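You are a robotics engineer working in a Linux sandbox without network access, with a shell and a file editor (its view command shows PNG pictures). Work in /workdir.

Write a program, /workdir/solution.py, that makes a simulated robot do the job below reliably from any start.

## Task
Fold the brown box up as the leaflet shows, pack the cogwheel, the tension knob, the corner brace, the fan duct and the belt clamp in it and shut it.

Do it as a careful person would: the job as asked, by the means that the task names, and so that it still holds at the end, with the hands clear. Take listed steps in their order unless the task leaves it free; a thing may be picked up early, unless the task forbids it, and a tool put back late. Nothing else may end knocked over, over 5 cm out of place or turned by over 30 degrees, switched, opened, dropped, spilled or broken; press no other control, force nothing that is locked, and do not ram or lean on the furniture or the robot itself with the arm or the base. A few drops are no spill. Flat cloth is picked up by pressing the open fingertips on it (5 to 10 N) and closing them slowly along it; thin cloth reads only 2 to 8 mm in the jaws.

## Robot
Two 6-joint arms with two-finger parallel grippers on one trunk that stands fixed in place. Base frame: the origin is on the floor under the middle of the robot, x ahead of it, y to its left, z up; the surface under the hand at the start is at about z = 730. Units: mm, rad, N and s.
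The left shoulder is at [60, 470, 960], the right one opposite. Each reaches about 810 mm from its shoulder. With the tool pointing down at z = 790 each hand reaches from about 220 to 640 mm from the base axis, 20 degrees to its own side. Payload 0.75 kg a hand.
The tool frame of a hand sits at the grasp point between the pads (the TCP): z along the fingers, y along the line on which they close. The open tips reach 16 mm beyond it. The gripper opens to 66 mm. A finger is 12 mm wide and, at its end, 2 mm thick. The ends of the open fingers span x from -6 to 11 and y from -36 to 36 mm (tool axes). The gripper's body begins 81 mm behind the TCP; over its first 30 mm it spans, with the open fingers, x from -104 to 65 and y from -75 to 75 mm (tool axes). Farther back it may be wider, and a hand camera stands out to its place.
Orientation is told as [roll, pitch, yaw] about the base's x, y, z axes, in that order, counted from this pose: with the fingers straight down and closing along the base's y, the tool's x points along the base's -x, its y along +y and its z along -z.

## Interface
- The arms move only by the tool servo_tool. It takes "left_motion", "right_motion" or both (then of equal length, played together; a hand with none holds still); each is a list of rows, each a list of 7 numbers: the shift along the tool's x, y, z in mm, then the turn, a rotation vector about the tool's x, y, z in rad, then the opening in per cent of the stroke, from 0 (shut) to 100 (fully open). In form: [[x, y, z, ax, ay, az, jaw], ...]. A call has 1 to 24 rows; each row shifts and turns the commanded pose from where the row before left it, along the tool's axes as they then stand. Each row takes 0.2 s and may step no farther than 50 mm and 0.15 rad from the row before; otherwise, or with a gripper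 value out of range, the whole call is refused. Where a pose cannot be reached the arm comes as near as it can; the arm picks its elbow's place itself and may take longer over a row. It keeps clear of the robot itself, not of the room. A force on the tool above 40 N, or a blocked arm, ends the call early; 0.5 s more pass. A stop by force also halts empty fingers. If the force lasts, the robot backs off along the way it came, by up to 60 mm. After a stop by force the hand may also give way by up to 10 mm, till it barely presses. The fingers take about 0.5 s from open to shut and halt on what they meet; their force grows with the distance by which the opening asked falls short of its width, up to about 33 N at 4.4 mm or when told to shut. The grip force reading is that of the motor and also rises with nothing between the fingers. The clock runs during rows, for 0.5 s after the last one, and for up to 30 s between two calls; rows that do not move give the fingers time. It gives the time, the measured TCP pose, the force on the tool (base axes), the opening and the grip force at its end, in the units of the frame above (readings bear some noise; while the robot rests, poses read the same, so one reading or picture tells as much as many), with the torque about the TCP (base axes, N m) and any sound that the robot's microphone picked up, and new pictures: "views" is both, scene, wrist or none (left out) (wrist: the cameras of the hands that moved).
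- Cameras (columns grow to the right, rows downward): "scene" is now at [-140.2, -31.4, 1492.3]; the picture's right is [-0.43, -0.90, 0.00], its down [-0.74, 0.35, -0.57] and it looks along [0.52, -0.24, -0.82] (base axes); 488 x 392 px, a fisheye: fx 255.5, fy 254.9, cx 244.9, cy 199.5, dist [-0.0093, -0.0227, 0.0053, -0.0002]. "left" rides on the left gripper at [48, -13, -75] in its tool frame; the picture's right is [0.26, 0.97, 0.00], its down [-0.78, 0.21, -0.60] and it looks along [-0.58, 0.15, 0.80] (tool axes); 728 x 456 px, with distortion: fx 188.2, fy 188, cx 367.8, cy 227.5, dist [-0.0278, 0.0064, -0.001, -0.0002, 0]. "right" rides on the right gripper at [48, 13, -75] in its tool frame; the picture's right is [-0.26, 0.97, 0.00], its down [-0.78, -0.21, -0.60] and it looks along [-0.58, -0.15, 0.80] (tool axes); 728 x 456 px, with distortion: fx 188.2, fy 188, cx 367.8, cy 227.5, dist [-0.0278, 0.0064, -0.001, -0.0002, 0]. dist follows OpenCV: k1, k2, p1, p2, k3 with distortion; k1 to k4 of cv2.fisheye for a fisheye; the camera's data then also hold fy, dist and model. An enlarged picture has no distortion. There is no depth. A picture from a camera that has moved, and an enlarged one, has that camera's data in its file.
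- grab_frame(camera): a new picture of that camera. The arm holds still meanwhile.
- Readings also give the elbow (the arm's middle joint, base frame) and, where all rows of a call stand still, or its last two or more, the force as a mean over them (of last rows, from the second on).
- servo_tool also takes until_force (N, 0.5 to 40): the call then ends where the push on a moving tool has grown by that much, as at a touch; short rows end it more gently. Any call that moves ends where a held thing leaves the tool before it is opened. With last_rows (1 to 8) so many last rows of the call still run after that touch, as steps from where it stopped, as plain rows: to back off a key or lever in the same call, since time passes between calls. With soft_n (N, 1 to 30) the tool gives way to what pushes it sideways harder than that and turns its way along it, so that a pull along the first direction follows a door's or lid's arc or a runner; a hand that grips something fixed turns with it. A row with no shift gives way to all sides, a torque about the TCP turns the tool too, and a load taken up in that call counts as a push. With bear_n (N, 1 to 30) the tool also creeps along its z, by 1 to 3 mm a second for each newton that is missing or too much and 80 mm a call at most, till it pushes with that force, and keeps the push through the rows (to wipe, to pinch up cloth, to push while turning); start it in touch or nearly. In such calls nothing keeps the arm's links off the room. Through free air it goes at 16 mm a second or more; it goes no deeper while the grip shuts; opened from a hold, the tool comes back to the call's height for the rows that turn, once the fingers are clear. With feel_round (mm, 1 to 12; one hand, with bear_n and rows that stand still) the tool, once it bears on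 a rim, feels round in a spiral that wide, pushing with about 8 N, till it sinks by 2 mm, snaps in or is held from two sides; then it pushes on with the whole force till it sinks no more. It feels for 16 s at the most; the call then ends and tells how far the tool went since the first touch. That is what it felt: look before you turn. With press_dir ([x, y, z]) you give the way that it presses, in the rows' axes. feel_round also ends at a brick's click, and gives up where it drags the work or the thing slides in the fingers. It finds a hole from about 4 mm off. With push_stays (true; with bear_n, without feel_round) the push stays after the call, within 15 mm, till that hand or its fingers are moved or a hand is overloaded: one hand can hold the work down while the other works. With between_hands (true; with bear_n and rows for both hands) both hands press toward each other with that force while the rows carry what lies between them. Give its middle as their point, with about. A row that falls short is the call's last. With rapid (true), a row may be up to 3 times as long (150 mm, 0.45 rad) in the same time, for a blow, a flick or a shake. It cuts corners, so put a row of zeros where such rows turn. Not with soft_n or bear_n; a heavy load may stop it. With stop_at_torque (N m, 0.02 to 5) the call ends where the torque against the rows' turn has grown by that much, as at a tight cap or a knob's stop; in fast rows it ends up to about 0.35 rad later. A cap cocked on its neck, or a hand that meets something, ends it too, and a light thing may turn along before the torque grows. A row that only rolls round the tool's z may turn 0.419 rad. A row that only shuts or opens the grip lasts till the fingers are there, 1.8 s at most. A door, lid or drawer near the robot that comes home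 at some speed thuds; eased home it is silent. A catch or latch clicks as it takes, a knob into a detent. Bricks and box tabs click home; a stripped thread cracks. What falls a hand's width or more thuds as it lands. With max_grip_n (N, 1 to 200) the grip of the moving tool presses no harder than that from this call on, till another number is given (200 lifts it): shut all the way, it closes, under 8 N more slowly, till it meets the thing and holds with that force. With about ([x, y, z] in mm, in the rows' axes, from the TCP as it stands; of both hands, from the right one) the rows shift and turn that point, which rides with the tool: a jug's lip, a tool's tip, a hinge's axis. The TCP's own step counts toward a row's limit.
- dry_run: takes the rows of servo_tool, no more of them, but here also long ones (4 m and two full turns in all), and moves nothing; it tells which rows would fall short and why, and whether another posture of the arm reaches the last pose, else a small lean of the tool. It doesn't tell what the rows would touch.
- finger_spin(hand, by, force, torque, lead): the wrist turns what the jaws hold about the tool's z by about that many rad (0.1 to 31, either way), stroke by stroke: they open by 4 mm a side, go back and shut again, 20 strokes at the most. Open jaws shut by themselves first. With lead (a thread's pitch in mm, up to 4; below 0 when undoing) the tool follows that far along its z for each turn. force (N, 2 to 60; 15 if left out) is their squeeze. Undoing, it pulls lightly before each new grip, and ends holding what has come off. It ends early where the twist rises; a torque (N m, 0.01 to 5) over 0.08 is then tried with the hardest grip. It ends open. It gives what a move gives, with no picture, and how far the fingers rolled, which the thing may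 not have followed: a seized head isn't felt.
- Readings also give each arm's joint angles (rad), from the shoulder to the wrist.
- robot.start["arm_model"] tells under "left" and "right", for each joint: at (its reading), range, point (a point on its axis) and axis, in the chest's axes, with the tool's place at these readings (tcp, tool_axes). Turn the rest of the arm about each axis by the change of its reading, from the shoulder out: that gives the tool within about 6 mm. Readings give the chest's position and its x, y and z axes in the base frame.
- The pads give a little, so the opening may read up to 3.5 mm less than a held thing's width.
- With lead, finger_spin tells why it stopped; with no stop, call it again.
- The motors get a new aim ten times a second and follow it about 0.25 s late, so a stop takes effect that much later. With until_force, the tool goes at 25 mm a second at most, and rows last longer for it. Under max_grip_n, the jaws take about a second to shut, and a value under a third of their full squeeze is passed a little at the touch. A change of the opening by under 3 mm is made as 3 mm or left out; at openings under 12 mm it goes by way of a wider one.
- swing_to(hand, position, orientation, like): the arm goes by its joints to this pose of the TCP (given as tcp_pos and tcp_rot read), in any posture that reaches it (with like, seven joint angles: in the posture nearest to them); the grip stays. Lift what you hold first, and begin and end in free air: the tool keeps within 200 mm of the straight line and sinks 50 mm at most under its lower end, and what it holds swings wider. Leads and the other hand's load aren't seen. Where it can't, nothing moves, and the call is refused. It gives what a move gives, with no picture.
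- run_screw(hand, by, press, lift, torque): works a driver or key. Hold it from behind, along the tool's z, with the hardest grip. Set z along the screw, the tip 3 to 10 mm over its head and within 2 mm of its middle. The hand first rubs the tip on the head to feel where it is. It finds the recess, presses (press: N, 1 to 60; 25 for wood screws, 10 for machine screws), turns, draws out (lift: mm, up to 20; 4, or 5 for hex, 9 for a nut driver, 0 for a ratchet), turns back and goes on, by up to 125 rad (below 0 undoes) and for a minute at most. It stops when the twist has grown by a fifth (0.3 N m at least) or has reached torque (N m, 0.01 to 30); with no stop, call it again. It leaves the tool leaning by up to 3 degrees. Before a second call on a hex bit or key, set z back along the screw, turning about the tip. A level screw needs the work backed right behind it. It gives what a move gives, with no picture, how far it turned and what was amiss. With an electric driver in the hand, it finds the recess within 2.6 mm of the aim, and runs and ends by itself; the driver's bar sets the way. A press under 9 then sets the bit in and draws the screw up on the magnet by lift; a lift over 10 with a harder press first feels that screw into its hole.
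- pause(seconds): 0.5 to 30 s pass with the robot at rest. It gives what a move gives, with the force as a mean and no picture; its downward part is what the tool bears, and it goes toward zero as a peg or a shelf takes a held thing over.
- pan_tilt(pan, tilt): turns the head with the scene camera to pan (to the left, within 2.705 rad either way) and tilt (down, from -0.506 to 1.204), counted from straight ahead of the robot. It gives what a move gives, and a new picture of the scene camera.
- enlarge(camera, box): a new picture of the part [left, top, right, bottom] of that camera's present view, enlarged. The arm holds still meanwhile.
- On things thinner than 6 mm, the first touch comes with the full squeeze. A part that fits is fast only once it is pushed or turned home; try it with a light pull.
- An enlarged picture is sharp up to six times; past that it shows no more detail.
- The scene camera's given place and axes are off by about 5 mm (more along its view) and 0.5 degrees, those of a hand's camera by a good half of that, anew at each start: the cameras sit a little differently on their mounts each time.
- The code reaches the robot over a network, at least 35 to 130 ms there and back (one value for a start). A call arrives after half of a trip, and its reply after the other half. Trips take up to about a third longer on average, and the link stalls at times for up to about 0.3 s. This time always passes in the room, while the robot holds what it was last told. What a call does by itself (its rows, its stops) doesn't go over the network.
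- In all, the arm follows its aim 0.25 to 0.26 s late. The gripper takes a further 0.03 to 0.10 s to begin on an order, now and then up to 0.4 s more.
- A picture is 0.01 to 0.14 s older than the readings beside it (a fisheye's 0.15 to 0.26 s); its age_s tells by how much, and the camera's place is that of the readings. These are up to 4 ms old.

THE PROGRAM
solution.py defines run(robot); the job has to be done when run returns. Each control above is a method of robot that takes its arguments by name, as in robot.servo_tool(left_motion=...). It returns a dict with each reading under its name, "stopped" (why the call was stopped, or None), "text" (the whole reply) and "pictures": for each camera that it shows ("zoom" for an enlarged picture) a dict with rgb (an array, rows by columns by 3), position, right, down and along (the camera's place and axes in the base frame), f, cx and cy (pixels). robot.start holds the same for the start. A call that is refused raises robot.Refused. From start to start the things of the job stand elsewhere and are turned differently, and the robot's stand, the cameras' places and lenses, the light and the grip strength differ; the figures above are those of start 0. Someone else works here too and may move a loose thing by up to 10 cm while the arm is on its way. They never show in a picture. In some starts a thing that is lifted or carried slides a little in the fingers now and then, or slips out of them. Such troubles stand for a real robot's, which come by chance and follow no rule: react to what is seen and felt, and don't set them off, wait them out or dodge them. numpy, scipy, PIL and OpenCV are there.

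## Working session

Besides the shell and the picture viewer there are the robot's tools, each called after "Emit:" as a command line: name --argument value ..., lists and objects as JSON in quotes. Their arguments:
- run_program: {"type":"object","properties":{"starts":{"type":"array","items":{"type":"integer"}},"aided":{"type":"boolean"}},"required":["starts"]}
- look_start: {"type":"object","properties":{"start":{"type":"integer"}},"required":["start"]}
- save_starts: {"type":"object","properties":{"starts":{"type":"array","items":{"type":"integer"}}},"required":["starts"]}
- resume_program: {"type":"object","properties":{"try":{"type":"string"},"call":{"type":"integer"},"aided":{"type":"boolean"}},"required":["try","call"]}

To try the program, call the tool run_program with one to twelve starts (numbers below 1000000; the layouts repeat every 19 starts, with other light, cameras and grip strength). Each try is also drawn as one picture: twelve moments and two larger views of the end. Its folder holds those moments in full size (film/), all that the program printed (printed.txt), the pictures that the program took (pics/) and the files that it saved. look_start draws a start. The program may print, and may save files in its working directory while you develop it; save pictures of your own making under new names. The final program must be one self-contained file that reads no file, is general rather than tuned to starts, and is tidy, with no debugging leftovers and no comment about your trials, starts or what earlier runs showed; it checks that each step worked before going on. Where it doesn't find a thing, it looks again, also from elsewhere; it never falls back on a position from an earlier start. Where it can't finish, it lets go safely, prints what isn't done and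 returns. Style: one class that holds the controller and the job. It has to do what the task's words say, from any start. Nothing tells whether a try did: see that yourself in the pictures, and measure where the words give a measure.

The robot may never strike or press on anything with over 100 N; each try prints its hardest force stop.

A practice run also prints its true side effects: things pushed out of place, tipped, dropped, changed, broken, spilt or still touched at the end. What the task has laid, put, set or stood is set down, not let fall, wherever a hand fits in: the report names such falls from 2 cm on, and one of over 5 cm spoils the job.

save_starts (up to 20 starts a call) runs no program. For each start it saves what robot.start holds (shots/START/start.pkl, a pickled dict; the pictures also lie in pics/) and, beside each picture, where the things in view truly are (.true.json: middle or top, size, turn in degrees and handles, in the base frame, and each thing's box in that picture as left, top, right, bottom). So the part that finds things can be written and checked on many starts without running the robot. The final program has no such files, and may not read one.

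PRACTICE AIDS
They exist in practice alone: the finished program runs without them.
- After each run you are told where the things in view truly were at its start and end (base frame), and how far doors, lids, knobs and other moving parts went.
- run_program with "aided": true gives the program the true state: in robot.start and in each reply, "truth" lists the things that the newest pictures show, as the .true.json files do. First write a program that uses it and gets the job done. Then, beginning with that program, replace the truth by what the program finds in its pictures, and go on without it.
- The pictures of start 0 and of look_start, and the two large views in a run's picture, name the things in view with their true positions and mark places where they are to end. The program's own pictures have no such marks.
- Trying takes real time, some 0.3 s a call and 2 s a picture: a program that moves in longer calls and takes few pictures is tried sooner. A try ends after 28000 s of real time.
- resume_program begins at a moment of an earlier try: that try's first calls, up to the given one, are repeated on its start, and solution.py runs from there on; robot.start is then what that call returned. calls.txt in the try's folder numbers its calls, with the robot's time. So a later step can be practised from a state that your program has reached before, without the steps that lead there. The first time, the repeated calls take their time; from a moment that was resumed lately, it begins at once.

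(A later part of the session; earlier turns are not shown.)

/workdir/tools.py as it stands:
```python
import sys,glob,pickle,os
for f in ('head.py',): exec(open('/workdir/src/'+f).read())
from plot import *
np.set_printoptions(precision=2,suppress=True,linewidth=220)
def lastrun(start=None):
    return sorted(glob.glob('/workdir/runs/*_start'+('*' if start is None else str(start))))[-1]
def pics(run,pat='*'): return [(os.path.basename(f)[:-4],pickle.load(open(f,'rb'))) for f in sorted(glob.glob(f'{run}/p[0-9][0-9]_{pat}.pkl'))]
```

```bash
cd /workdir; cat src/head.py src/ctl.py
```

```text
"""Folds the flat brown box as its leaflet shows, packs five parts in it and shuts it."""
import cv2
import numpy as np
from scipy.ndimage import gaussian_filter1d
from scipy.spatial.transform import Rotation

cv2.setNumThreads(1)

# ---- the robot (mm, rad; joints: waist, shoulder, elbow, forearm roll, wrist pitch, wrist roll)
HANDS = ("right", "left")
SIDE = {"right": 1, "left": -1}
UPPER_ARM, ELBOW_KINK, FOREARM, HAND_LENGTH = 305.85, 0.196, 300.0, 200.0
JOINT_LOW = np.array([-3.05, -1.81, 0.3, -3.05, -1.83, -3.05])
JOINT_HIGH = np.array([3.05, 1.22, 3.1, 3.05, 2.19, 3.05])
JOINT_STIFFNESS = np.array([120.0, 200, 230, 50, 50, 20])     # N m / rad
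DOWN = np.diag([-1.0, 1.0, -1.0])
STROKE, TIP = 66.0, 16.0
TABLE = 730.0
X, Y, Z = np.eye(3)
DEG = np.pi / 180

# ---- the blank, lying flat: x across it, y toward the front wall, z up from the table
CARD = 3.0


def both_sides(name, parent, hinge, axis, outline):
    """The far (+x) panel and its mirror image, the near (-x) one."""
    return {name + s: (parent + s if parent == "side" else parent, (k * hinge[0], hinge[1]),
                       (axis[0], k * axis[1]), [(k * x, y) for x, y in outline])
            for s, k in (("+", 1), ("-", -1))}


def across(*half):
    return list(half) + [(-x, y) for x, y in reversed(half)]


# name: (parent, point on the crease, axis of the fold, outline)
PANELS = {
    "base": (None, (0, 0), (1, 0), across((86.5, -81.5), (86.5, 81.5))),
    **both_sides("side", "base", (86.5, 0), (0, -1), [(86.5, -78), (131.5, -78), (131.5, 78.3), (86.5, 78.3)]),
    **both_sides("front ear", "side", (0, 78.3), (1, 0),
                 [(89.5, 78.3), (129.5, 78.3), (129.5, 118), (120, 137), (89.5, 137)]),
    **both_sides("back ear", "side", (0, -78), (-1, 0),
                 [(89.5, -78), (129.5, -78), (129.5, -109.5), (120, -130), (89.5, -130)]),
    "front": ("base", (0, 81.5), (1, 0), across((87, 81.5), (87, 126.6))),
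    "top": ("front", (0, 126.6), (1, 0), across((84, 126.6), (84, 133.4))),
    "inner": ("top", (0, 133.4), (1, 0), across((83.5, 133.4), (80.5, 176))),
    "back": ("base", (0, -81.5), (-1, 0), across((87, -81.5), (87, -127))),
    "lid": ("back", (0, -127), (-1, 0), across((82, -127), (82, -279))),
    **both_sides("wing", "lid", (82, 0), (0, -1),
                 [(82, -132), (95, -140), (107, -153), (118.5, -172), (118.5, -257), (82, -270)]),
    "flap": ("lid", (0, -279), (-1, 0), across((77, -279), (66, -315))),
}
# the panels that are lifted from the table: the middle of the crease and the length to the free edge
FLAPS = {"side+": ((86.5, 0), 45), "side-": ((-86.5, 0), 45), "wing+": ((82, -215), 36.5),
         "wing-": ((-82, -215), 36.5), "flap": ((0, -279), 36), "inner": ((0, 130), 46)}
# the dark creases, slits and slots of the flat blank: (from, to, width)
DARK_LINES = [((-25, 81.5), (25, 81.5), 5), ((-84, -81.5), (84, -81.5), 5), ((-80, 130), (80, 130), 11),
              ((-80, -126.3), (80, -126.3), 6), ((-76, -278), (76, -278), 5)] + [
    ((k * a[0], a[1]), (k * b[0], b[1]), w) for k in (1, -1) for a, b, w in (
        ((86.5, -76), (86.5, 76), 5), ((90, 78.4), (129, 78.4), 5), ((90, -78), (129, -78), 5),
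        ((81.6, -134), (81.6, -268), 5), ((88.3, 80), (88.3, 126), 2.5), ((88.3, -80), (88.3, -126), 2.5),
        ((31, 75.2), (64, 75.2), 3.5))]


class Unfinished(Exception):
    """A step could not be done."""


class Stopped(Exception):
    """A motion was cut short."""


def vec(*v):
    return np.array(v, float)


def unit(v):
    return v / np.linalg.norm(v, axis=-1, keepdims=True)


def turn(v):
    """The rotation matrix of a rotation vector."""
    return cv2.Rodrigues(np.asarray(v, float))[0]


def rotvec(R):
    return Rotation.from_matrix(R).as_rotvec()


def frame(R=None, p=(0, 0, 0)):
    T = np.eye(4)
    T[:3, 3] = p
    if R is not None:
        T[:3, :3] = R
    return T


def apply(T, points):
    return np.asarray(points, float) @ T[:3, :3].T + T[:3, 3]


def about(point, v):
    """The motion that turns by the rotation vector v about a point."""
    R = turn(v)
    return frame(R, point - R @ point)


def blend(A, B, s):
    return frame(A[:3, :3] @ turn(s * rotvec(A[:3, :3].T @ B[:3, :3])), A[:3, 3] + s * (B[:3, 3] - A[:3, 3]))


def shoulder(hand):
    return vec(60, -470 * SIDE[hand], 960)


def chain(hand, q):
    """The tool's pose, and each joint's axis and a point on it."""
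    s, root = SIDE[hand], shoulder(hand)
    waist = turn(Z * s * q[0])
    elbow = root + waist @ vec(np.sin(q[1] + ELBOW_KINK), 0, np.cos(q[1] + ELBOW_KINK)) * UPPER_ARM
    fore = waist @ turn(Y * (q[1] + q[2]))
    wrist = elbow + fore[:, 2] * FOREARM
    rolled = fore @ turn(Z * s * q[3])
    R = rolled @ turn(Y * q[4]) @ turn(Z * s * q[5])
    axes = np.array([s * Z, waist[:, 1], waist[:, 1], s * fore[:, 2], rolled[:, 1], s * R[:, 2]])
    return frame(R, wrist + R[:, 2] * HAND_LENGTH), axes, np.array([root, root, elbow, wrist, wrist, wrist])


def solve_joints(hand, T, like):
    """The joint angles for a tool pose that lie nearest to `like`, or None beyond reach."""
    s = SIDE[hand]
    w = T[:3, 3] - T[:3, 2] * HAND_LENGTH - shoulder(hand)
    c = (w @ w - UPPER_ARM ** 2 - FOREARM ** 2) / (2 * UPPER_ARM * FOREARM)
    if abs(c) > 1:
        return None
    waist, bend = np.arctan2(w[1], w[0]), np.arccos(c)
    lift = np.arctan2(np.hypot(w[0], w[1]), w[2]) - np.arctan2(FOREARM * np.sin(bend), UPPER_ARM + FOREARM * c)
    M = (turn(Z * waist) @ turn(Y * (lift + bend))).T @ T[:3, :3]
    options = []
    for k in (1, -1):
        q = vec(s * waist, lift - ELBOW_KINK, bend + ELBOW_KINK, s * np.arctan2(k * M[1, 2], k * M[0, 2]),
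                k * np.arccos(np.clip(M[2, 2], -1, 1)), s * np.arctan2(k * M[2, 1], -k * M[2, 0]))
        options.append(q)
    return min(options, key=lambda q: abs(q[3] - like[3]) + abs(q[4] - like[4]))


def gravity(hand, q):
    """The torque (N m) that the arm's weight puts on each joint."""
    T, axes, at = chain(hand, q)
    load = np.zeros(6)
    for mass, centre, last in ((0.8, (at[0] + at[2]) / 2, 2), (0.7, (at[2] + at[3]) / 2, 3),
                               (0.9, at[3] + T[:3, 2] * 80, 5)):
        arm = centre - at[:last]
        load[:last] += mass * 9.81e-3 * (arm[:, 0] * axes[:last, 1] - arm[:, 1] * axes[:last, 0])
    return load


def tool_pose(tip, along, closing):
    """The pose with the point between the fingertips at `tip`, the fingers `along` and closing as told."""
    z = unit(np.asarray(along, float))
    y = unit(closing - z * (closing @ z))
    return frame(np.array([np.cross(y, z), y, z]).T, tip - z * TIP)


def panel_frames(angles):
    """Each panel's motion from the flat blank, for the given crease angles."""
    frames = {"base": np.eye(4)}
    for name, (parent, point, axis, _) in PANELS.items():
        if parent:
            frames[name] = frames[parent] @ about(vec(*point, CARD / 2), vec(*axis, 0) * angles.get(name, 0))
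    return frames


def underside(radius, angle):
    """The point (x, z) on the outer face of a flap, this far from its crease."""
    return vec(radius * np.cos(angle) + CARD / 2 * np.sin(angle), CARD / 2 * (1 - np.cos(angle)) + radius * np.sin(angle))


def camera_pose(picture):
    u, _, vt = np.linalg.svd(np.array([picture["right"], picture["down"], picture["along"]], float).T)
    return frame(u @ vt, picture["position"])


def project(picture, pose, points):
    """The pixels of points for a camera at `pose`; points out of its field land far outside."""
    c = (np.asarray(points, float) - pose[:3, 3]) @ pose[:3, :3]
    depth = np.maximum(c[..., 2], 1e-3)
    x, y = c[..., 0] / depth, c[..., 1] / depth
    r2 = np.clip(x * x + y * y, 1e-12, 9)
    k = picture.get("dist")
    if picture.get("model") == "radial":
        g = 1 + r2 * (k[0] + r2 * (k[1] + r2 * k[4]))
        x, y = x * g + 2 * k[2] * x * y + k[3] * (r2 + 2 * x * x), y * g + k[2] * (r2 + 2 * y * y) + 2 * k[3] * x * y
    elif picture.get("model") == "fisheye":
        t = np.arctan(np.sqrt(r2))
        g = t * (1 + k[0] * t ** 2 + k[1] * t ** 4 + k[2] * t ** 6 + k[3] * t ** 8) / np.sqrt(r2)
        x, y = x * g, y * g
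    pixels = np.stack([x * picture["f"] + picture["cx"], y * picture.get("fy", picture["f"]) + picture["cy"]], -1)
    return np.where((r2 < 9)[..., None], pixels, -1e4)


def sample(image, pixels):
    flat = pixels.reshape(len(pixels), -1, 2).astype(np.float32)
    return cv2.remap(image, flat, None, cv2.INTER_LINEAR).reshape(pixels.shape[:-1] + image.shape[2:])


def brown_shades(picture):
    """The log brightness of a picture, and where it shows card or wood."""
    rgb = picture["rgb"].astype(np.float32)
    r, g, b = rgb.transpose(2, 0, 1)
    grey = rgb.mean(2)
    brown = ((r > b * 1.15) & (r < g * 1.55) & (r > g) & (grey > 45)).astype(np.uint8)
    brown = cv2.erode(cv2.morphologyEx(brown, cv2.MORPH_CLOSE, np.ones((7, 7))), np.ones((5, 5)))
    return np.log(grey + 5), brown.astype(np.float32)

class BoxPacker:
    """The controller of both arms and the job."""

    def __init__(self, robot):
        self.robot = robot
        self.now = robot.start
        self.rng = np.random.default_rng(0)
        self.errors = {h: np.zeros(18) for h in HANDS}     # joint zeros, camera mount, arm mount
        self.scene_error = np.eye(4)
        self.aim = {h: self.joints(h) for h in HANDS}      # joint readings wanted
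        self.sent = {}                                     # tool poses commanded
        self.unsure = set()                                # hands whose command a stop has reset
        self.way = {h: np.zeros(6) for h in HANDS}         # the way each joint last moved, -1 to 1
        self.gap = {h: STROKE for h in HANDS}
        self.grip = {h: 200 for h in HANDS}
        self.push = {h: np.zeros(3) for h in HANDS}        # the force that each fingertip is to exert
        self.box = np.eye(4)
        self.angles = {}

    # ---- the arms

    def joints(self, hand):
        return np.array(self.now[hand + "_joint angles"], float)[[0, 1, 3, 4, 5, 6]]

    def mount(self, hand):
        e = self.errors[hand]
        return frame(p=e[12:15]) @ about(shoulder(hand), e[15:])

    def pose_at(self, hand, q):
        """Where the tool truly is at these joint readings."""
        return self.mount(hand) @ chain(hand, q + self.errors[hand][:6])[0]

    def pose(self, hand):
        return self.pose_at(hand, self.joints(hand))

    def joints_for(self, hand, T, like=vec(0, 0, 0, 0, 1, 0)):
        """The joint readings at which the tool truly is at T, or None if the arm can't get there."""
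        zeros = self.errors[hand][:6]
        q = solve_joints(hand, np.linalg.inv(self.mount(hand)) @ T, like)
        if q is None or (q - zeros < JOINT_LOW + 0.03).any() or (q - zeros > JOINT_HIGH - 0.03).any():
            return None
        return q - zeros

    def command(self, hand, q, way):
        """The pose to ask for so that the soft joints, moving that way, come to rest at q."""
        load = gravity(hand, q)
        sag = vec(0, 0.005 + 0.0028 * load[1], 0.005, 0.0115 * load[3] - 0.001, 0.0128 * load[4], 0)
        friction = vec(0.0025, 0.0087 + 0.0014 * abs(load[1]), 0.0076, 0.0015, 0.002, 0.0025)
        return chain(hand, q - sag + way * friction)[0]

    def strained(self, hand, q, push):
        """The joint angles to aim for so that the fingertips, held at q, exert that force."""
        T, axes, at = chain(hand, q)
        return q + np.cross(axes, apply(T, Z * TIP) - at) @ push / 1000 / JOINT_STIFFNESS

    def swing(self, hand, q):
        """Goes to q through free air; this also tells for certain what pose is commanded."""
        self.way[hand] = np.clip((q - self.joints(hand)) / 0.01, -1, 1)
        T = self.command(hand, q, self.way[hand])
        angles = Rotation.from_matrix(T[:3, :3] @ DOWN).as_euler("xyz")
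        self.now = self.robot.swing_to(hand=hand, position=T[:3, 3].tolist(), orientation=angles.tolist(),
                                       like=np.insert(q, 2, 0).tolist())
        self.aim[hand], self.sent[hand], self.push[hand] = q, T, np.zeros(3)
        self.unsure.discard(hand)

    def play(self, tracks, grip=200, **options):
        """Plays {hand: [(joints, gap, push), ...]}, one entry for each 0.2 s, squeezing with `grip` N at most."""
        if any(self.grip[h] != grip for h in tracks):
            options["max_grip_n"] = grip
            self.grip.update(dict.fromkeys(tracks, grip))
        count = max(map(len, tracks.values()))
        rows = {h: [] for h in tracks}
        for i in range(count):
            steps, parts = {}, 1
            for h, track in tracks.items():
                q, gap, push = track[min(i, len(track) - 1)]
                goal = self.strained(h, q, push)
                self.way[h] = np.clip(self.way[h] + (goal - self.strained(h, self.aim[h], self.push[h])) / 0.002, -1, 1)
                T = self.command(h, goal, self.way[h] * max(0, 1 - np.linalg.norm(push) / 10))
                step = np.linalg.inv(self.sent[h]) @ T
                parts = max(parts, int(np.linalg.norm(step[:3, 3]) / 49) + 1,
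                            int(np.linalg.norm(rotvec(step[:3, :3])) / 0.148) + 1)
                steps[h] = step
                self.aim[h], self.sent[h], self.gap[h], self.push[h] = q, T, gap, push
            for h, step in steps.items():
                for k in range(parts):
                    part = np.linalg.inv(blend(np.eye(4), step, k / parts)) @ blend(np.eye(4), step, (k + 1) / parts)
                    rows[h].append([*part[:3, 3].tolist(), *rotvec(part[:3, :3]).tolist(),
                                    float(np.clip(100 * self.gap[h] / STROKE, 0, 100))])
        total = len(next(iter(rows.values())))
        for first in range(0, total, 24):
            self.now = self.robot.servo_tool(**{h + "_motion": r[first:first + 24] for h, r in rows.items()}, **options)
            if self.now["stopped"] or "out of reach" in self.now["text"]:
                for h in tracks:
                    self.aim[h], self.way[h], self.push[h] = self.joints(h), np.zeros(6), np.zeros(3)
                    self.sent[h] = self.command(h, self.aim[h], self.way[h])
                    self.unsure.add(h)
                raise Stopped(self.now["stopped"] or "out of reach")

    def track(self, hand, waypoints, speed):
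        """Joint steps along straight lines through [(pose, gap[, push]), ...] at `speed` mm/s."""
        q, gap, push = self.aim[hand], self.gap[hand], self.push[hand]
        T, steps = self.pose_at(hand, q), []
        for goal, new_gap, *force in waypoints:
            new_gap, new_push = gap if new_gap is None else new_gap, force[0] if force else np.zeros(3)
            length = max(np.linalg.norm(goal[:3, 3] - T[:3, 3]), abs(new_gap - gap) / 2,
                         np.linalg.norm(new_push - push) * speed / 40,
                         np.linalg.norm(rotvec(T[:3, :3].T @ goal[:3, :3])) * max(80, speed * 1.5))
            n = max(1, int(np.ceil(length / (0.2 * speed) - 0.05)))
            for i in range(1, n + 1):
                q = self.joints_for(hand, blend(T, goal, i / n), q)
                if q is None:
                    raise Unfinished(f"the {hand} arm does not reach")
                steps.append((q, gap + (new_gap - gap) * i / n, push + (new_push - push) * i / n))
            T, gap, push = goal, new_gap, new_push
        return steps

    def move(self, hand, waypoints, speed=150, rest=0, **options):
        steps = self.track(hand, waypoints, speed)
        self.play({hand: steps + steps[-1:] * rest}, **options)

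    def travel(self, hand, T, gap=None, **options):
        """Goes to T by turning the joints evenly."""
        if hand in self.unsure:
            self.swing(hand, self.aim[hand])
        start, goal = self.aim[hand], self.joints_for(hand, T)
        if goal is None:
            raise Unfinished(f"the {hand} arm does not reach")
        poses = [chain(hand, start + (goal - start) * s)[0] for s in np.linspace(0, 1, 9)]
        n = int(8 * max(max(np.linalg.norm(a[:3, 3] - b[:3, 3]) / 42, np.linalg.norm(rotvec(a[:3, :3].T @ b[:3, :3])) / 0.135)
                        for a, b in zip(poses, poses[1:]))) + 1
        gap = self.gap[hand] if gap is None else gap
        self.play({hand: [(start + (goal - start) * min(i / n, 1), gap, np.zeros(3)) for i in range(1, n + 2)]}, **options)

    def park_pose(self, hand):
        return frame(DOWN, (330, -400 * SIDE[hand], 1030))


    def roll_for(self, hand, T):
        """1 or -1: whether T or T rolled half a turn leaves the wrist more room."""
        q = solve_joints(hand, T, vec(0, 0, 0, 0, 1, 0))
        return 1 if q is None or abs(q[5]) < np.pi / 2 else -1

    def back_off(self, hand):
        """Lets go of whatever the fingers hold and draws them out."""
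        self.gap[hand] = gap = min(max(self.now[hand + "_width"] + 6, 16), STROKE)
        T = self.pose(hand)
        for _ in range(3):
            try:
                self.move(hand, [(T @ frame(p=(0, 0, -6)), gap), (frame(p=(0, 0, 35)) @ T @ frame(p=(0, 0, -30)), gap)], 80)
                return
            except Stopped:
                pass
```

```bash
cd /workdir; cat src/see.py src/fold.py src/dev.py src/x9.py
```

```text
    # ---- the cameras

    def hand_view(self, hand, picture=None):
        """A picture of a hand's camera and where that camera truly is."""
        if picture is None:
            picture = self.robot.grab_frame(camera=hand)["pictures"][hand]
        e = self.errors[hand]
        in_tool = np.linalg.inv(chain(hand, self.joints(hand))[0]) @ camera_pose(picture)
        in_tool = frame(turn(e[9:12]) @ in_tool[:3, :3], in_tool[:3, 3] + e[6:9])
        return picture, self.pose(hand) @ in_tool

    def scene_view(self, points):
        """An enlarged picture of the scene camera that holds the points, and where that camera truly is."""
        pixels = project(self.scene, self.scene_error @ camera_pose(self.scene), points)
        middle, half = (pixels.max(0) + pixels.min(0)) / 2, np.ptp(pixels, axis=0).max() / 2 + 2
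        size = self.scene["rgb"].shape[1::-1]
        box = np.r_[np.maximum(middle - half, 0), np.minimum(middle + half, size)]
        picture = self.robot.enlarge(camera="scene", box=[int(v) for v in box])["pictures"]["zoom"]
        return picture, self.scene_error @ camera_pose(picture)

    def search(self, profiles, offsets, J, spread, start, rounds=14, wide=True):
        """The parameters at which most line pieces meet a peak of their profiles (cross-entropy search)."""
        rows, step = np.arange(len(profiles)), offsets[1] - offsets[0]
        sharp = np.maximum(profiles, 0)
        blurred = gaussian_filter1d(sharp, 3, axis=1) * 1.5
        mean, cov = np.zeros(len(spread)), np.diag(spread ** 2) * (1 if wide else 0.1)
        for k in range(rounds):
            table = blurred if wide and k < 6 else sharp
            tried = self.rng.multivariate_normal(mean, cov, 5000 if wide and k < 3 else 800)
            at = np.clip((tried @ J.T - offsets[0]) / step, 0, len(offsets) - 1.001)
            low = at.astype(int)
            score = (table[rows, low] + (at - low) * (table[rows, low + 1] - table[rows, low])).sum(1)
            best = tried[np.argsort(0.25 * (((tried + start) / spread) ** 2).sum(1) - score)[:60]]
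            mean, cov = best.mean(0), np.cov(best.T) + 0.1 * cov
        at = np.clip(np.round((J @ mean - offsets[0]) / step).astype(int), 0, len(offsets) - 1)
        return mean, profiles[rows, at]

    def place_camera(self, picture, pose, spread):
        """Fits a camera's pose to the dark lines of the flat blank; gives it with its information matrix."""
        shades, brown = brown_shades(picture)
        ends = []
        for a, b, width in DARK_LINES:
            cuts = np.linspace(vec(*a, CARD), vec(*b, CARD), max(1, round(np.hypot(*np.subtract(a, b)) / 22)) + 1)
            ends += [(p, q, width) for p, q in zip(cuts, cuts[1:])]
        A, B = (apply(self.box, [e[i] for e in ends]) for i in (0, 1))
        widths, middle, along = np.array([e[2] for e in ends]), (A + B) / 2, unit(B - A)
        moved = np.zeros(6)
        for reach in (34, 20, 18):
            sight = middle - pose[:3, 3]
            normal = unit(np.cross(along, sight))
            offsets = np.arange(-reach, reach + 0.1, 0.5)
            points = (A[:, None, None] + (B - A)[:, None, None] * np.linspace(0.05, 0.95, 12)[:, None]
                      + normal[:, None, None] * offsets[:, None, None])
            pixels = project(picture, pose, points)
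            light, seen = sample(shades, pixels).mean(2), sample(brown, pixels).min(2)
            sigma = 2 * np.maximum(widths * np.abs((normal * np.cross(along, Z)).sum(1)) / 2.2,
                                   0.8 * np.linalg.norm(sight, axis=1) / picture["f"])
            profiles = np.array([np.tanh(gaussian_filter1d(g, s, order=2, mode="nearest") * s * s / 0.03)
                                 * (gaussian_filter1d(v, 1.2 * s, mode="nearest") > 0.97)
                                 for g, v, s in zip(light, seen, sigma)])
            J = -np.c_[normal, np.cross(sight, normal)]
            step, scores = self.search(profiles, offsets, J, spread, moved, wide=reach > 30)
            moved += step
            pose = frame(turn(step[3:]) @ pose[:3, :3], pose[:3, 3] + step[:3])
        good = scores > 0.2
        if good.sum() < 20 or good.sum() < 0.8 * (scores != 0).sum():
            return None
        return pose, J[good].T @ J[good] / 0.6 ** 2

    def find_blank(self):
        """Finds the flat blank by matching its dark lines in a top view of the table."""
        low, high, step = vec(100, -680), vec(700, 260), 2.0
        picture, pose = self.scene_view([vec(x, y, TABLE) for x in (210, 620) for y in (-600, 150)])
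        gx, gy = np.meshgrid(*(np.arange(a, b, step) for a, b in zip(low, high)), indexing="ij")
        pixels = project(picture, pose, np.stack([gx, gy, 0 * gx + TABLE + CARD], -1))
        light, seen = (sample(image, pixels) for image in brown_shades(picture))
        seen = cv2.erode(seen, np.ones((9, 9))) > 0.9
        dark = (np.tanh((cv2.GaussianBlur(light, (0, 0), 3) - cv2.GaussianBlur(light, (0, 0), 1)) / 0.02) * seen)
        dark, best = np.float32(dark), []
        for yaw in np.radians(np.arange(-180, 180, 1.5)):
            lines, R = np.zeros((321, 321), np.float32), turn(Z * yaw)[:2, :2]
            for a, b, _ in DARK_LINES:
                cv2.line(lines, *(tuple(int(v) for v in (R @ p / step + 160)[::-1] * 16) for p in (a, b)), 1, 1, shift=4)
            lines = cv2.GaussianBlur(lines, (0, 0), 1) - cv2.GaussianBlur(lines, (0, 0), 3)
            match = cv2.filter2D(dark, -1, lines, borderType=cv2.BORDER_CONSTANT)
            best.append((match.max(), yaw, np.unravel_index(match.argmax(), match.shape)))
        _, yaw, cell = max(best)
        self.box = frame(turn(Z * yaw), (*(low + step * np.array(cell)), TABLE))
        fit = self.place_camera(picture, pose, vec(3, 3, 3, 0.005, 0.005, 0.02))
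        return fit and (np.linalg.inv(self.box) @ fit[0], fit[1], camera_pose(picture))

    def calibrate(self, scene_fit):
        """Looks at the blank from several postures and works out the errors of both arms and all cameras."""
        views = []
        for hand in HANDS:
            for offset, lean, heading, roll in (
                    ((0, 10, 190), 0.25, 0.0, 0.0), ((-30, 50, 120), 0.55, -0.7, -0.5), ((20, -20, 130), 0.2, 0.8, -1.3),
                    ((30, 40, 110), 0.5, 0.7, -0.8), ((10, 0, 150), 0.0, 0.0, -0.2), ((-20, 30, 110), 0.1, 0.0, 1.0),
                    ((0, 60, 150), 0.4, -0.3, 1.9)):
                T = self.viewpoint(hand, offset, lean, heading, roll)
                if T is None:
                    continue
                self.travel(hand, T, STROKE, views="wrist")
                picture, pose = self.hand_view(hand, self.now["pictures"][hand])
                fit = self.place_camera(picture, pose, vec(7, 7, 5, 0.04, 0.04, 0.04))
                if fit:
                    in_tool = np.linalg.inv(chain(hand, self.joints(hand))[0]) @ camera_pose(picture)
                    views.append((hand, self.joints(hand), in_tool, np.linalg.inv(self.box) @ fit[0], fit[1]))
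                    self.adjust(views, scene_fit)
            self.move(hand, [(frame(p=(0, 0, 60)) @ self.pose_at(hand, self.aim[hand]), None)])
            self.travel(hand, self.park_pose(hand))
        self.views = views
        if min(sum(v[0] == h for v in views) for h in HANDS) < 4:
            raise Unfinished("the hands' cameras did not make out the blank")

    def viewpoint(self, hand, offset, lean, heading, roll):
        """A pose over the blank, leaning away from the arm's shoulder, drawn in till the arm reaches it."""
        s = SIDE[hand]
        tip = self.box[:3, 3] + offset
        tip[0] = np.clip(tip[0], 310, 420)
        for _ in range(12):
            out = unit((tip - shoulder(hand)) * (1, 1, 0))
            R = turn(np.cross(turn(Z * s * heading) @ out, Z) * lean) @ turn(Z * s * roll) @ DOWN
            q = self.joints_for(hand, frame(R, tip))
            if q is not None and q[2] > 0.7 and q[4] > 0.3:
                return frame(R, tip)
            tip = tip - out * 15 * (q is None or q[2] <= 0.7)
            lean += 0.04 if q is None or q[2] <= 0.7 else -0.08
        return None

    def adjust(self, views, scene_fit):
        """Least squares over all views for the arms' errors, the scene camera's error and the blank's place."""
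        one_arm = [0.02, 0.01, 0.01, 0.04, 0.04, 0.04] + [3] * 3 + [0.006] * 3 + [3] * 3 + [0.005] * 3
        spread = np.array(one_arm * 2 + [5] * 3 + [0.009] * 3 + [50, 50, 0.3])
        box, scene = self.box, scene_fit[2]

        def unpack(x):
            self.errors = {"right": x[:18], "left": x[18:36]}
            self.scene_error = frame(p=x[36:39]) @ about(scene[:3, 3], x[39:42])
            self.box = frame(turn(Z * x[44]) @ box[:3, :3], box[:3, 3] + (x[42], x[43], 0))

        def weight(information):
            noise = np.linalg.inv(information + np.diag(vec(9, 9, 9, 0.05, 0.05, 0.05) ** -2))
            return np.linalg.cholesky(np.linalg.inv(noise + np.diag(vec(0.3, 0.3, 0.3, 1e-3, 1e-3, 1e-3) ** 2))).T

        def misfit(x):
            unpack(x)
            pairs = [(self.scene_error @ scene, scene_fit[0])]
            for hand, q, in_tool, seen, _ in views:
                e = self.errors[hand]
                pairs.append((self.pose_at(hand, q) @ frame(turn(e[9:12]) @ in_tool[:3, :3], in_tool[:3, 3] + e[6:9]), seen))
            out = []
            for (held, seen), w in zip(pairs, weights):
                seen = self.box @ seen
                r = w @ np.r_[seen[:3, 3] - held[:3, 3], cv2.Rodrigues(seen[:3, :3] @ held[:3, :3].T)[0].ravel()]
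                out.append(r / (1 + r @ r / 30) ** 0.25)
            return np.concatenate(out + [x / spread])

        weights = [weight(scene_fit[1])] + [weight(v[4]) for v in views]
        x = np.zeros(len(spread))
        x[:36] = np.r_[self.errors["right"], self.errors["left"]]
        for _ in range(4):
            r = misfit(x)
            J = np.array([(misfit(x + d * 1e-3) - r) / 1e-3 for d in np.diag(spread)]).T
            x = x - np.linalg.lstsq(J, r, rcond=None)[0] * spread
        self.misfit = misfit(x)

    def prepare(self):
        for hand in HANDS:
            self.swing(hand, self.joints_for(hand, self.park_pose(hand)))
        self.now = self.robot.pan_tilt(pan=-0.2, tilt=0.95)
        self.scene = self.now["pictures"]["scene"]
        scene_fit = self.find_blank()
        if not scene_fit:
            raise Unfinished("the flat box was not found")
        self.calibrate(scene_fit)

    # ---- folding

    def panel(self, name, **angles):
        """Where a panel of the flat blank now is."""
        return self.box @ panel_frames({**self.angles, **angles})[name]

    def crease(self, name):
        """A frame at the middle of a flap's crease: x toward its free edge when flat, z up."""
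        out = np.cross(Z, vec(*PANELS[name][2], 0))
        return self.box @ frame(np.array([out, np.cross(Z, out), Z]).T, (*FLAPS[name][0], 0))

    @staticmethod
    def astride(crease, outer, lean, gap, flip):
        """The pose with the fingers across a crease, the outer fingertip at (x, z), leaning inward."""
        closing = vec(np.cos(lean), 0, np.sin(lean))
        return crease @ tool_pose(vec(outer[0], 0, outer[1]) - closing * gap / 2, np.cross(Y, closing), closing * flip)

    def lever(self, name, flip):
        """Lifts a flat flap: one fingertip holds the blank down while the other raises the flap by its edge."""
        hand, length, start = "right", FLAPS[name][1], self.angle(name)
        crease = self.crease(name) @ frame(p=(-3, 0, 0))
        inner = vec(-min(60 - length, 20), CARD)
        reach = underside(length, start) - inner
        overlap = reach[1] + reach[0] * CARD / np.hypot(*reach)

        def at(angle, wider=0, up=0):
            reach = underside(length, angle) - inner
            lean = np.arctan2(reach[1], reach[0]) - np.arcsin(overlap / np.hypot(*reach))
            gap = np.sqrt(reach @ reach - overlap ** 2) + wider
            return self.astride(crease, inner + gap * vec(np.cos(lean), np.sin(lean)) + (0, up), lean, gap, flip), gap

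        T, gap = at(start)
        outside = [self.astride(crease, (inner[0] + gap + x, z), -0.1, gap, flip) for x, z in ((10, 60), (10, 6), (10, 0), (0, 0))]
        press, end = -20 * Z - 2 * crease[:3, 0], 54 * DEG
        self.travel(hand, outside[0], gap)
        self.move(hand, [(outside[1], gap)], rest=1)
        self.move(hand, [(outside[2], gap, -4 * Z), (outside[3], gap, -4 * Z - 2 * crease[:3, 0]), (T, gap, -20 * Z)], 25, rest=1)
        self.play({hand: [(self.aim[hand], 0, press)] * 3}, grip=10)
        self.move(hand, [(at(a)[0], 0, press) for a in np.linspace(start, end, 8)[1:]], 30, grip=10, **V); sh(self,hand,name,'lev')
        self.move(hand, [(at(end)[0], 0, press / 4)], rest=1, grip=3)
        self.back_off(hand)

    def scoop(self, name, flip):
        """Closes the fingers on a raised flap and so sets it upright; tells how far from the crease the tips are."""
        hand, length, start, crease = "right", FLAPS[name][1], self.angle(name), self.crease(name)
        depth = min(underside(length, start)[1] - 4.5, 16)

        def at(angle, before=0, beyond=0):
            edge = underside(length, angle)
            height = edge[1] - depth
            inner = (height - CARD / 2) / np.tan(angle) - CARD / 2 / np.sin(angle)
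            gap = max(edge[0] - inner, CARD) + before + beyond
            return self.astride(crease, (max(edge[0], inner + CARD) + beyond, height), 0, gap, flip), gap

        T, gap = at(start, 9, 7)
        self.travel(hand, frame(p=(0, 0, 55)) @ T, gap)
        self.move(hand, [(T, gap)], 80, rest=1)
        self.move(hand, [(at(a)[0], max(at(a)[1] - 6, 0)) for a in np.linspace(start, np.pi / 2, 8)], 25, rest=2)
        return length - depth

    def tip_over(self, name, flip, radius, peak, left):
        """Bends a pinched flap over to `peak`, holds it till it has set, and lets go at the angle `left`."""
        hand, crease, steep = "right", self.crease(name), 133 * DEG

        def at(angle, push=0):
            lean = min(angle, steep) - np.pi / 2
            gap = CARD + 10 * np.tan(angle - np.pi / 2 - lean)
            return self.astride(crease, underside(radius, angle), lean, gap, flip), 0, -push * Z

        def reached():
            x, _, z = apply(np.linalg.inv(crease) @ self.pose(hand), (0, flip * self.now[hand + "_width"] / 2, TIP))
            return np.arctan2(z - CARD / 2, x) + np.arcsin(CARD / 2 / radius)

        self.move(hand, [at(a) for a in np.linspace(np.pi / 2, min(peak, steep), 5)[1:]], 50, rest=1)
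        if peak > steep:
            self.move(hand, [at(steep, 10)])
            push = 14
            for _ in range(4):
                self.move(hand, [at(peak, push)], 20, rest=2, grip=8, **V); sh(self,hand,name,f'peak {reached()/DEG:.0f} push {push:.0f}')
                missing = (peak - reached()) / DEG
                if missing < 1.5 or push >= 28:
                    break
                push = min(push + 2 + 0.8 * missing, 28)
        self.now = self.robot.pause(seconds=14)
        top = reached()
        self.move(hand, [at(a) for a in np.linspace(min(peak, steep), left, 4)], 50)
        T = at(left)[0]
        self.move(hand, [(T, 18), (T, 18), (T @ frame(p=(0, 0, -40)), 18)], 80)
        return top

    def angle(self, name):
        return self.angles.get(name, 0) + (self.angles.get("top", 0) if name == "inner" else 0)

    def ear_grip(self, name, angle, flip):
        _, (_, y), axis, _ = PANELS[name]
        k = 1 if name[-1] == "+" else -1
        return self.panel(name, **{name: angle}) @ tool_pose(vec(k * 116, y + axis[0] * 30, CARD / 2), -k * X, flip * Z)

    def turn_ear(self, name, flip, peak, left):
        """Pinches an ear from above, turns it in to `peak`, holds it till it has set and lets go."""
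        hand, start = "right", self.angle(name)
        T, push = self.ear_grip(name, start, flip), -6 * Z
        self.travel(hand, T @ frame(p=(0, 0, -45)), 26)
        self.move(hand, [(T, 26)], 80, rest=1)
        self.move(hand, [(T, 0), (T, 0), (T, 0), (T, 0, push)], 40, **V); show(self,'pinched',hand)
        self.move(hand, [(self.ear_grip(name, a, flip), 0, push) for a in np.linspace(start, peak, 9)[1:]], 50, rest=1, **V); show(self,'peak',hand)
        self.now = self.robot.pause(seconds=14)
        self.move(hand, [(self.ear_grip(name, a, flip), 0, push) for a in np.linspace(peak, left, 4)[1:]], 60)
        T = self.ear_grip(name, left, flip)
        self.move(hand, [(T, 0), (T, 18), (T, 18), (T @ frame(p=(0, 0, -40)), 18)], 80)

import pickle, os, time, sys
np.set_printoptions(precision=1, suppress=True, linewidth=220)
TN={'left side':'side+','right side':'side-','left front ear':'front ear+','right front ear':'front ear-','left back ear':'back ear+','right back ear':'back ear-','front wall':'front','wall top':'top','inner wall':'inner','back wall':'back','lid':'lid','left lid wing':'wing+','right lid wing':'wing-','lid flap':'flap'}
class Spy:
    def __init__(s,robot,n0=0): s.r=robot; s.start=robot.start; s.Refused=robot.Refused; s.n=n0; s.truth={}; s.log=[]; s.note(robot.start)
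    def note(s,r):
        s.fresh={t['name']:t for t in (r.get('truth') or [])}; s.truth.update(s.fresh)
    def __getattr__(s,name):
        def f(**k):
            r=getattr(s.r,name)(**k); s.n+=1; s.note(r)
            if r.get('stopped'): print('   !!',s.n,name,r['stopped'])
            elif name=='servo_tool':
                extra=[l for l in r['text'].split('\n') if not l.startswith(('stops so far','clock','left_','right_','chest','head','left joints','right joints'))]
                if extra: print('   ::',s.n,extra)
            return r
        return f
def save(job,tag):
    d={k:v for k,v in job.__dict__.items() if k!='robot'}; d['_n']=job.robot.n
    pickle.dump(d,open(f'st_{tag}.pkl','wb')); print(f'[saved {tag} at call {job.robot.n}, t={job.now["clock"]}]')
def load(robot,run,tag):
    d=pickle.load(open(f'/workdir/runs/{run}/st_{tag}.pkl','rb')); job=BoxPacker.__new__(BoxPacker); job.robot=Spy(robot,d.pop('_n')); job.push={h:np.zeros(3) for h in HANDS}; job.unsure=set(); job.grip={h:200 for h in HANDS}; job.__dict__.update(d); return job
def tstate(job):
    T=job.robot.fresh; b=T.get('brown box')
    s=f"box {b['centre']} {b['yaw']-180 if b['yaw']>0 else b['yaw']+180} tilt {b.get('tilt')}" if b else 'box ?'
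    return s+' | '+' '.join(f"{TN[k[10:]]}={v['now']:.0f}" for k,v in T.items() if k[10:] in TN and abs(v['now'])>0.5)
def tips(job,h):
    T=np.linalg.inv(job.box)@job.pose(h); w=job.now[h+'_width']/2
    return f"{h[0]} tips {apply(T,[0,w,TIP])} {apply(T,[0,-w,TIP])} w {2*w:.1f} gf {job.now[h+'_grip_force']} F {job.box[:3,:3].T@np.array(job.now[h+'_wrist_force'])}"
def show(job,tag,*hs): print(f'{job.robot.n} {tag}:',' ; '.join(tips(job,h) for h in hs),tstate(job))
def snap(job,tag,r=170,c=(0,0,20)):
    v=job.scene_view([apply(job.box,vec(*c)+[a*r,b*r,0]) for a,b in ((1,0),(-1,0),(0,1),(0,-1))]); keep(job,tag,v); return v
def keep(job,tag,v):
    job.robot.log.append(tag); n=len(job.robot.log)
    cv2.imwrite(f'p{n:02d}_{tag}.png',v[0]['rgb'][:,:,::-1]); pickle.dump(dict(view=v,truth=job.robot.fresh,box=job.box,angles=dict(job.angles),tools={h:(job.pose(h),job.now[h+'_width']) for h in HANDS}),open(f'p{n:02d}_{tag}.pkl','wb'))
def two_tips(job,a,b,lean=0.0,flip=1):
    """pose+gap with the pads' tips at a and b (box frame)"""
    a,b=vec(*a),vec(*b); c=unit(b-a); down=unit(-Z+c*c[2]); down=turn(c*lean)@down
    return job.box@tool_pose((a+b)/2,down,c*flip), float(np.linalg.norm(b-a))

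def ang(job,n):
    return [v['now'] for k,v in job.robot.truth.items() if TN.get(k[10:])==n][0]
def sync(job):
    b=job.robot.truth['brown box']; job.box=frame(turn(Z*np.radians(b['yaw']-180 if b['yaw']>0 else b['yaw']+180)),(*b['centre'][:2],730))
    job.angles.update({TN[k[10:]]:v['now']*DEG for k,v in job.robot.truth.items() if k[10:] in TN})
V=dict(views='scene'); rad=np.radians
def look(job,tag=''):
    job.robot.grab_frame(camera='scene'); sync(job); print(job.robot.n,'=>',tag,tstate(job))
def sh(job,h,name,tag):
    b=job.robot.truth['brown box']; box=job.box; job.box=frame(turn(Z*np.radians(b['yaw']-180 if b['yaw']>0 else b['yaw']+180)),(*b['centre'][:2],730)); C=job.crease(name); job.box=box
    T=np.linalg.inv(C)@job.pose(h); w=job.now[h+'_width']/2
    i,o=sorted([apply(T,[0,k*w,TIP])[[0,2]] for k in (1,-1)],key=lambda p:p[0])
    print(f"  {job.robot.n} {tag} in {i} out {o} w {2*w:.1f} gf {job.now[h+'_grip_force']} F {C[:3,:3].T@np.array(job.now[h+'_wrist_force'])}",tstate(job))
def carry(job,h,goal):
    T=job.pose_at(h,job.aim[h]); G=np.linalg.inv(job.box)@T
    job.move(h,[(blend(job.box,goal,s)@G,0) for s in np.linspace(0,1,5)[1:]],60,rest=1); job.box=goal
def place(x,y,t): return frame(turn(Z*t*DEG),(x,y,TABLE))
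def run(robot):
    job=load(robot,'030_start18','sides'); h='right'
    for n in ('front ear+','front ear-','back ear+','back ear-'):
        job.turn_ear(n,job.roll_for(h,job.ear_grip(n,75*DEG,1)),155*DEG,92*DEG); look(job,n)
    snap(job,'ears'); save(job,'ears')
    n='inner'; flip=job.roll_for(h,job.astride(job.crease(n),(0,20),20*DEG,10,1)); print(flip)
    job.lever(n,flip); look(job,'lever'); snap(job,'lev')
    r=job.scoop(n,flip); look(job,'scoop'); job.tip_over(n,flip,r,133*DEG,90*DEG); look(job,'set'); snap(job,'inner'); save(job,'inner')
```

```bash
cd /workdir; cat runs/031_start18/printed.txt | tail -30; ls runs/031_start18 runs/031_start18/film; cat vw.py; python3 vw.py 031_start18 'p*' 3 0.6
```

```text
81 => front ear- box [376.0, -222.0, 732.0] -8.0 tilt 0 | front ear-=87 side-=86 front ear+=84 side+=86 back ear-=-4
84 pinched: r tips [  93.1 -108.8   29.5] [  95.  -108.5   29.3] w 1.9 gf 22.9 F [-2.2 -1.2  5.2] box [375.0, -222.0, 732.0] -8.0 tilt 0 | back ear+=-11 wing+=1 side+=85 back ear-=-4 front ear+=84 side-=86
86 peak: r tips [ 74.2 -50.9  31.1] [ 72.2 -51.9  31.2] w 2.2 gf 23.0 F [-8.4 -5.9  5.3] box [387.0, -214.0, 732.0] -15.0 tilt 0 | back ear+=148 side+=88 back=-1 front ear+=84 wing+=1 side-=86 back ear-=-4
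90 => back ear+ box [388.0, -213.0, 732.0] -15.0 tilt 0 | back ear+=86 side+=86 wing+=1 back ear-=-4 front ear+=84 side-=86 front ear-=87
93 pinched: r tips [ -89.4 -107.8   31. ] [ -91.2 -107.6   30.9] w 1.9 gf 22.7 F [0.  2.6 7.1] box [388.0, -213.0, 732.0] -15.0 tilt 0 | back ear-=-5 side-=86 back ear+=86 front ear-=87 side+=86
95 peak: r tips [-77.5 -52.6  32. ] [-75.8 -53.4  32.1] w 1.9 gf 22.8 F [-3.  -8.4  6.2] box [381.0, -201.0, 732.0] -8.0 tilt 0 | back ear-=146 side-=86 front ear-=87 back ear+=86 side+=86
99 => back ear- box [381.0, -197.0, 732.0] -8.0 tilt 0 | back ear-=84 side-=86 back ear+=86 front ear-=87 side+=86 front ear+=84
[saved ears at call 100, t=281.8]
1
  105 lev in [-2.4  3.9] out [2.9 8. ] w 6.7 gf 0.0 F [-1.5  0.8 13.5] box [379.0, -204.0, 732.0] -8.0 tilt 0 | top=3 inner=10 front ear-=87 front ear+=84 side-=86 side+=86 back ear+=86 back ear-=84
108 => lever box [379.0, -203.0, 732.0] -8.0 tilt 0 | top=4 front ear-=87 front ear+=84 inner=10 side-=86 side+=86 back ear-=84 back ear+=86
113 => scoop box [377.0, -224.0, 732.0] -8.0 tilt 0 | inner=30 top=19 front=9 front ear-=87 front ear+=84 side-=86 side+=86 back ear+=86 back ear-=84
   !! 114 servo_tool stopped in row 8 (right hand): the held thing left the tool; the commanded pose is now the measured one
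Traceback (most recent call last):
  File "solution.py", line 728, in run
    r=job.scoop(n,flip); look(job,'scoop'); job.tip_over(n,flip,r,133*DEG,90*DEG); look(job,'set'); snap(job,'inner'); save(job,'inner')
                                            ~~~~~~~~~~~~^^^^^^^^^^^^^^^^^^^^^^^^^
  File "solution.py", line 625, in tip_over
    self.move(hand, [at(a) for a in np.linspace(np.pi / 2, min(peak, steep), 5)[1:]], 50, rest=1)
    ~~~~~~~~~^^^^^^^^^^^^^^^^^^^^^^^^^^^^^^^^^^^^^^^^^^^^^^^^^^^^^^^^^^^^^^^^^^^^^^^^^^^^^^^^^^^^
  File "solution.py", line 338, in move
    self.play({hand: steps + steps[-1:] * rest}, **options)
    ~~~~~~~~~^^^^^^^^^^^^^^^^^^^^^^^^^^^^^^^^^^^^^^^^^^^^^^
  File "solution.py", line 316, in play
    raise Stopped(self.now["stopped"] or "out of reach")
<run_path>.Stopped: stopped in row 8 (right hand): the held thing left the tool; the commanded pose is now the measured one
runs/031_start18:
calls.txt
film
film.png
p01_ears.pkl
p01_ears.png
p02_lev.pkl
p02_lev.png
pics
printed.txt
solution.py
st_ears.pkl

runs/031_start18/film:
00_75s.png
01_106s.png
02_131s.png
03_160s.png
04_181s.png
05_198s.png
06_213s.png
07_230s.png
08_250s.png
09_263s.png
10_294s.png
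11_309s.png
from tools import *
run=lastrun() if len(sys.argv)<2 or sys.argv[1]=='-' else sorted(glob.glob('/workdir/runs/'+sys.argv[1]+'*'))[-1]
pat=sys.argv[2] if len(sys.argv)>2 else '*'
n=int(sys.argv[3]) if len(sys.argv)>3 else 3
sc=float(sys.argv[4]) if len(sys.argv)>4 else 1
ims=[]
for f in sorted(glob.glob(f'{run}/p[0-9]*_{pat}.png')):
    im=cv2.imread(f); im=np.clip(im*(130/max(im.mean(),1)) ,0,255).astype(np.uint8) if im.mean()<110 else im
    im=cv2.resize(im,None,fx=sc,fy=sc,interpolation=cv2.INTER_AREA)
    cv2.putText(im,os.path.basename(f)[:-4],(4,16),0,0.55,(0,255,255),2); ims.append(im)
cv2.imwrite('v/a.png',grid(ims,min(n,len(ims)))); print(run,len(ims))Traceback (most recent call last):
  File "/workdir/vw.py", line 11, in <module>
    cv2.imwrite('v/a.png',grid(ims,min(n,len(ims)))); print(run,len(ims))
                          ~~~~^^^^^^^^^^^^^^^^^^^^^
  File "/workdir/plot.py", line 19, in grid
    h=max(i.shape[0] for i in ims); w=max(i.shape[1] for i in ims)
ValueError: max() iterable argument is empty
```

View /workdir/v/a.png

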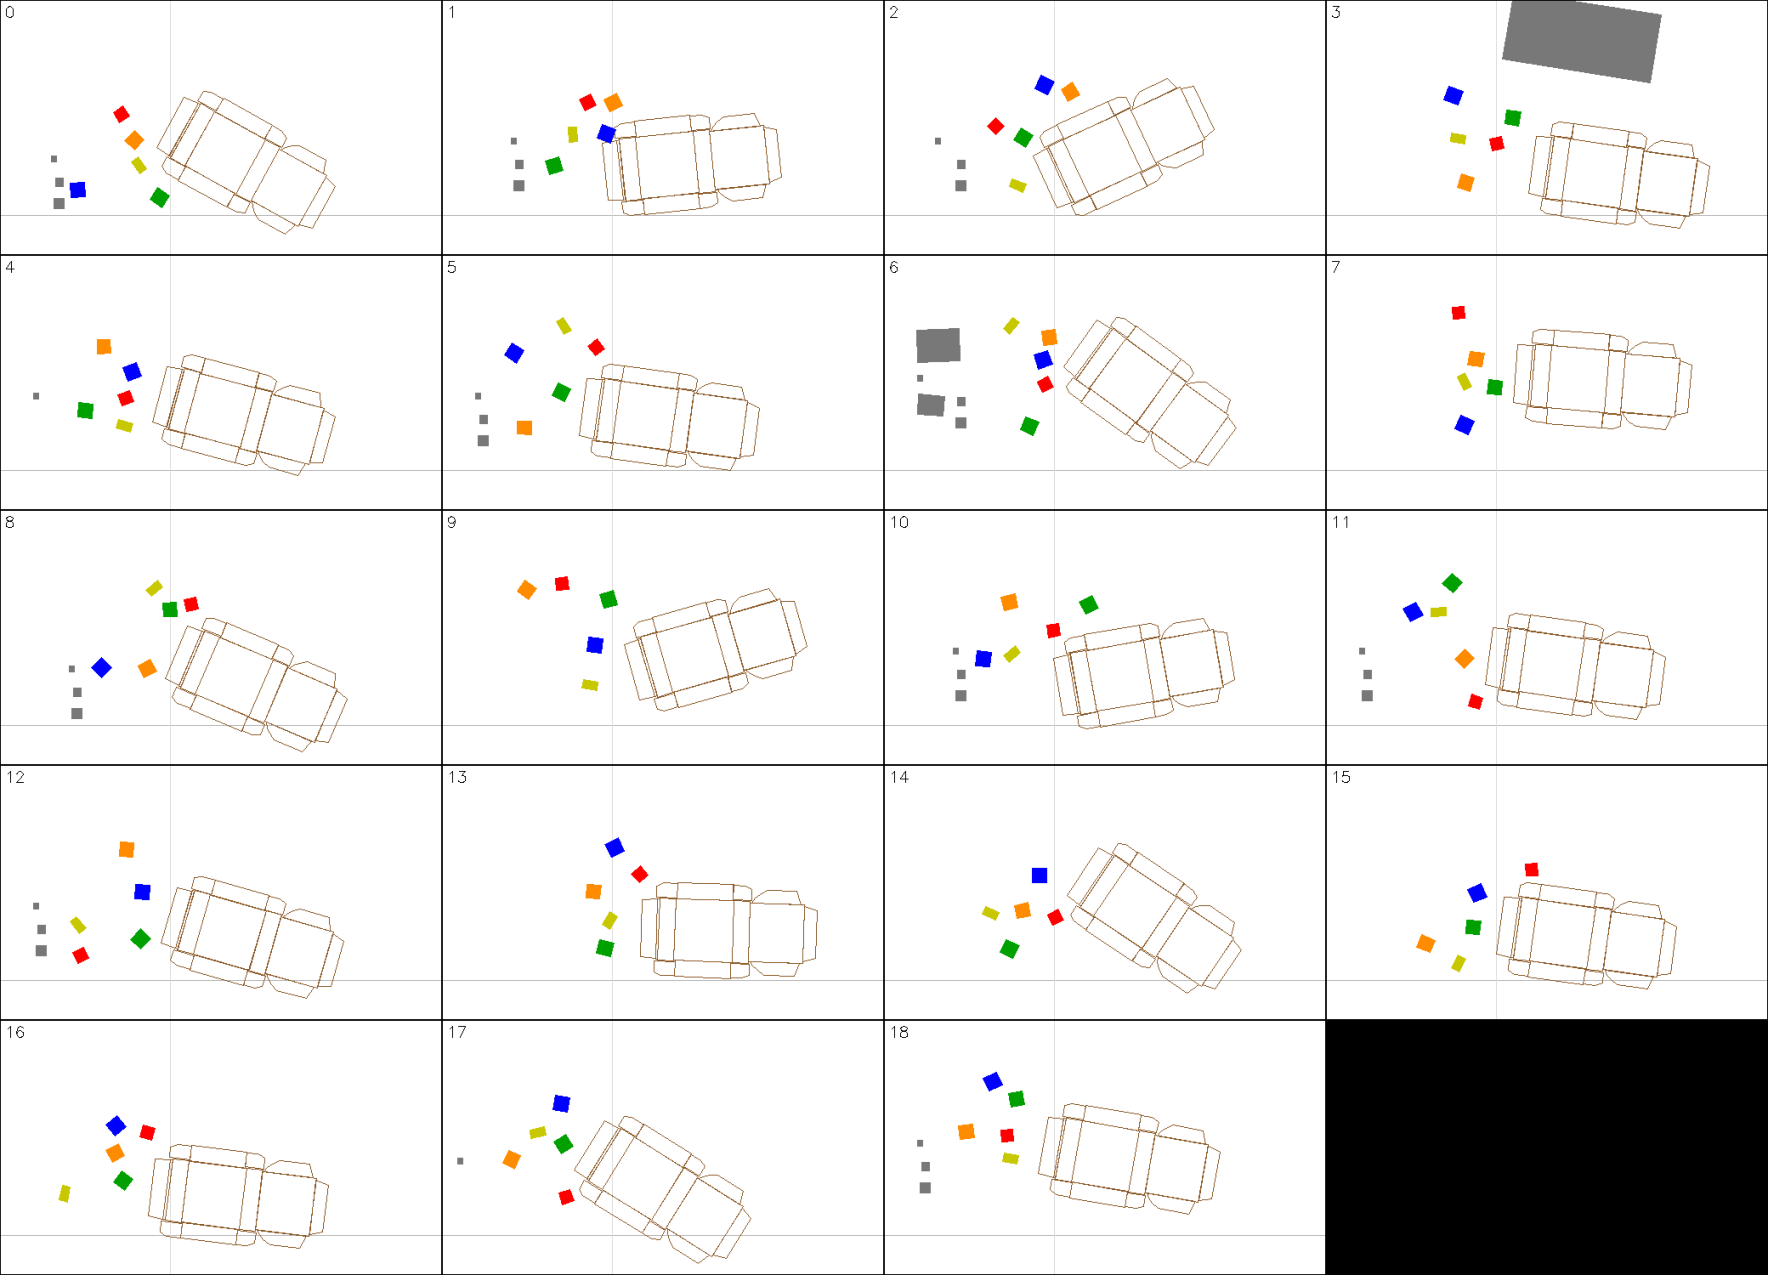

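```bash
cd /workdir; python3 vw.py 031 '*' 2 0.8; ls start0/pics; ls v
```

```text
/workdir/runs/031_start18 2
000_left.json
000_left.png
000_right.json
000_right.png
000_scene.json
000_scene.png
a.png
b.png
m1.png
m2.png
```

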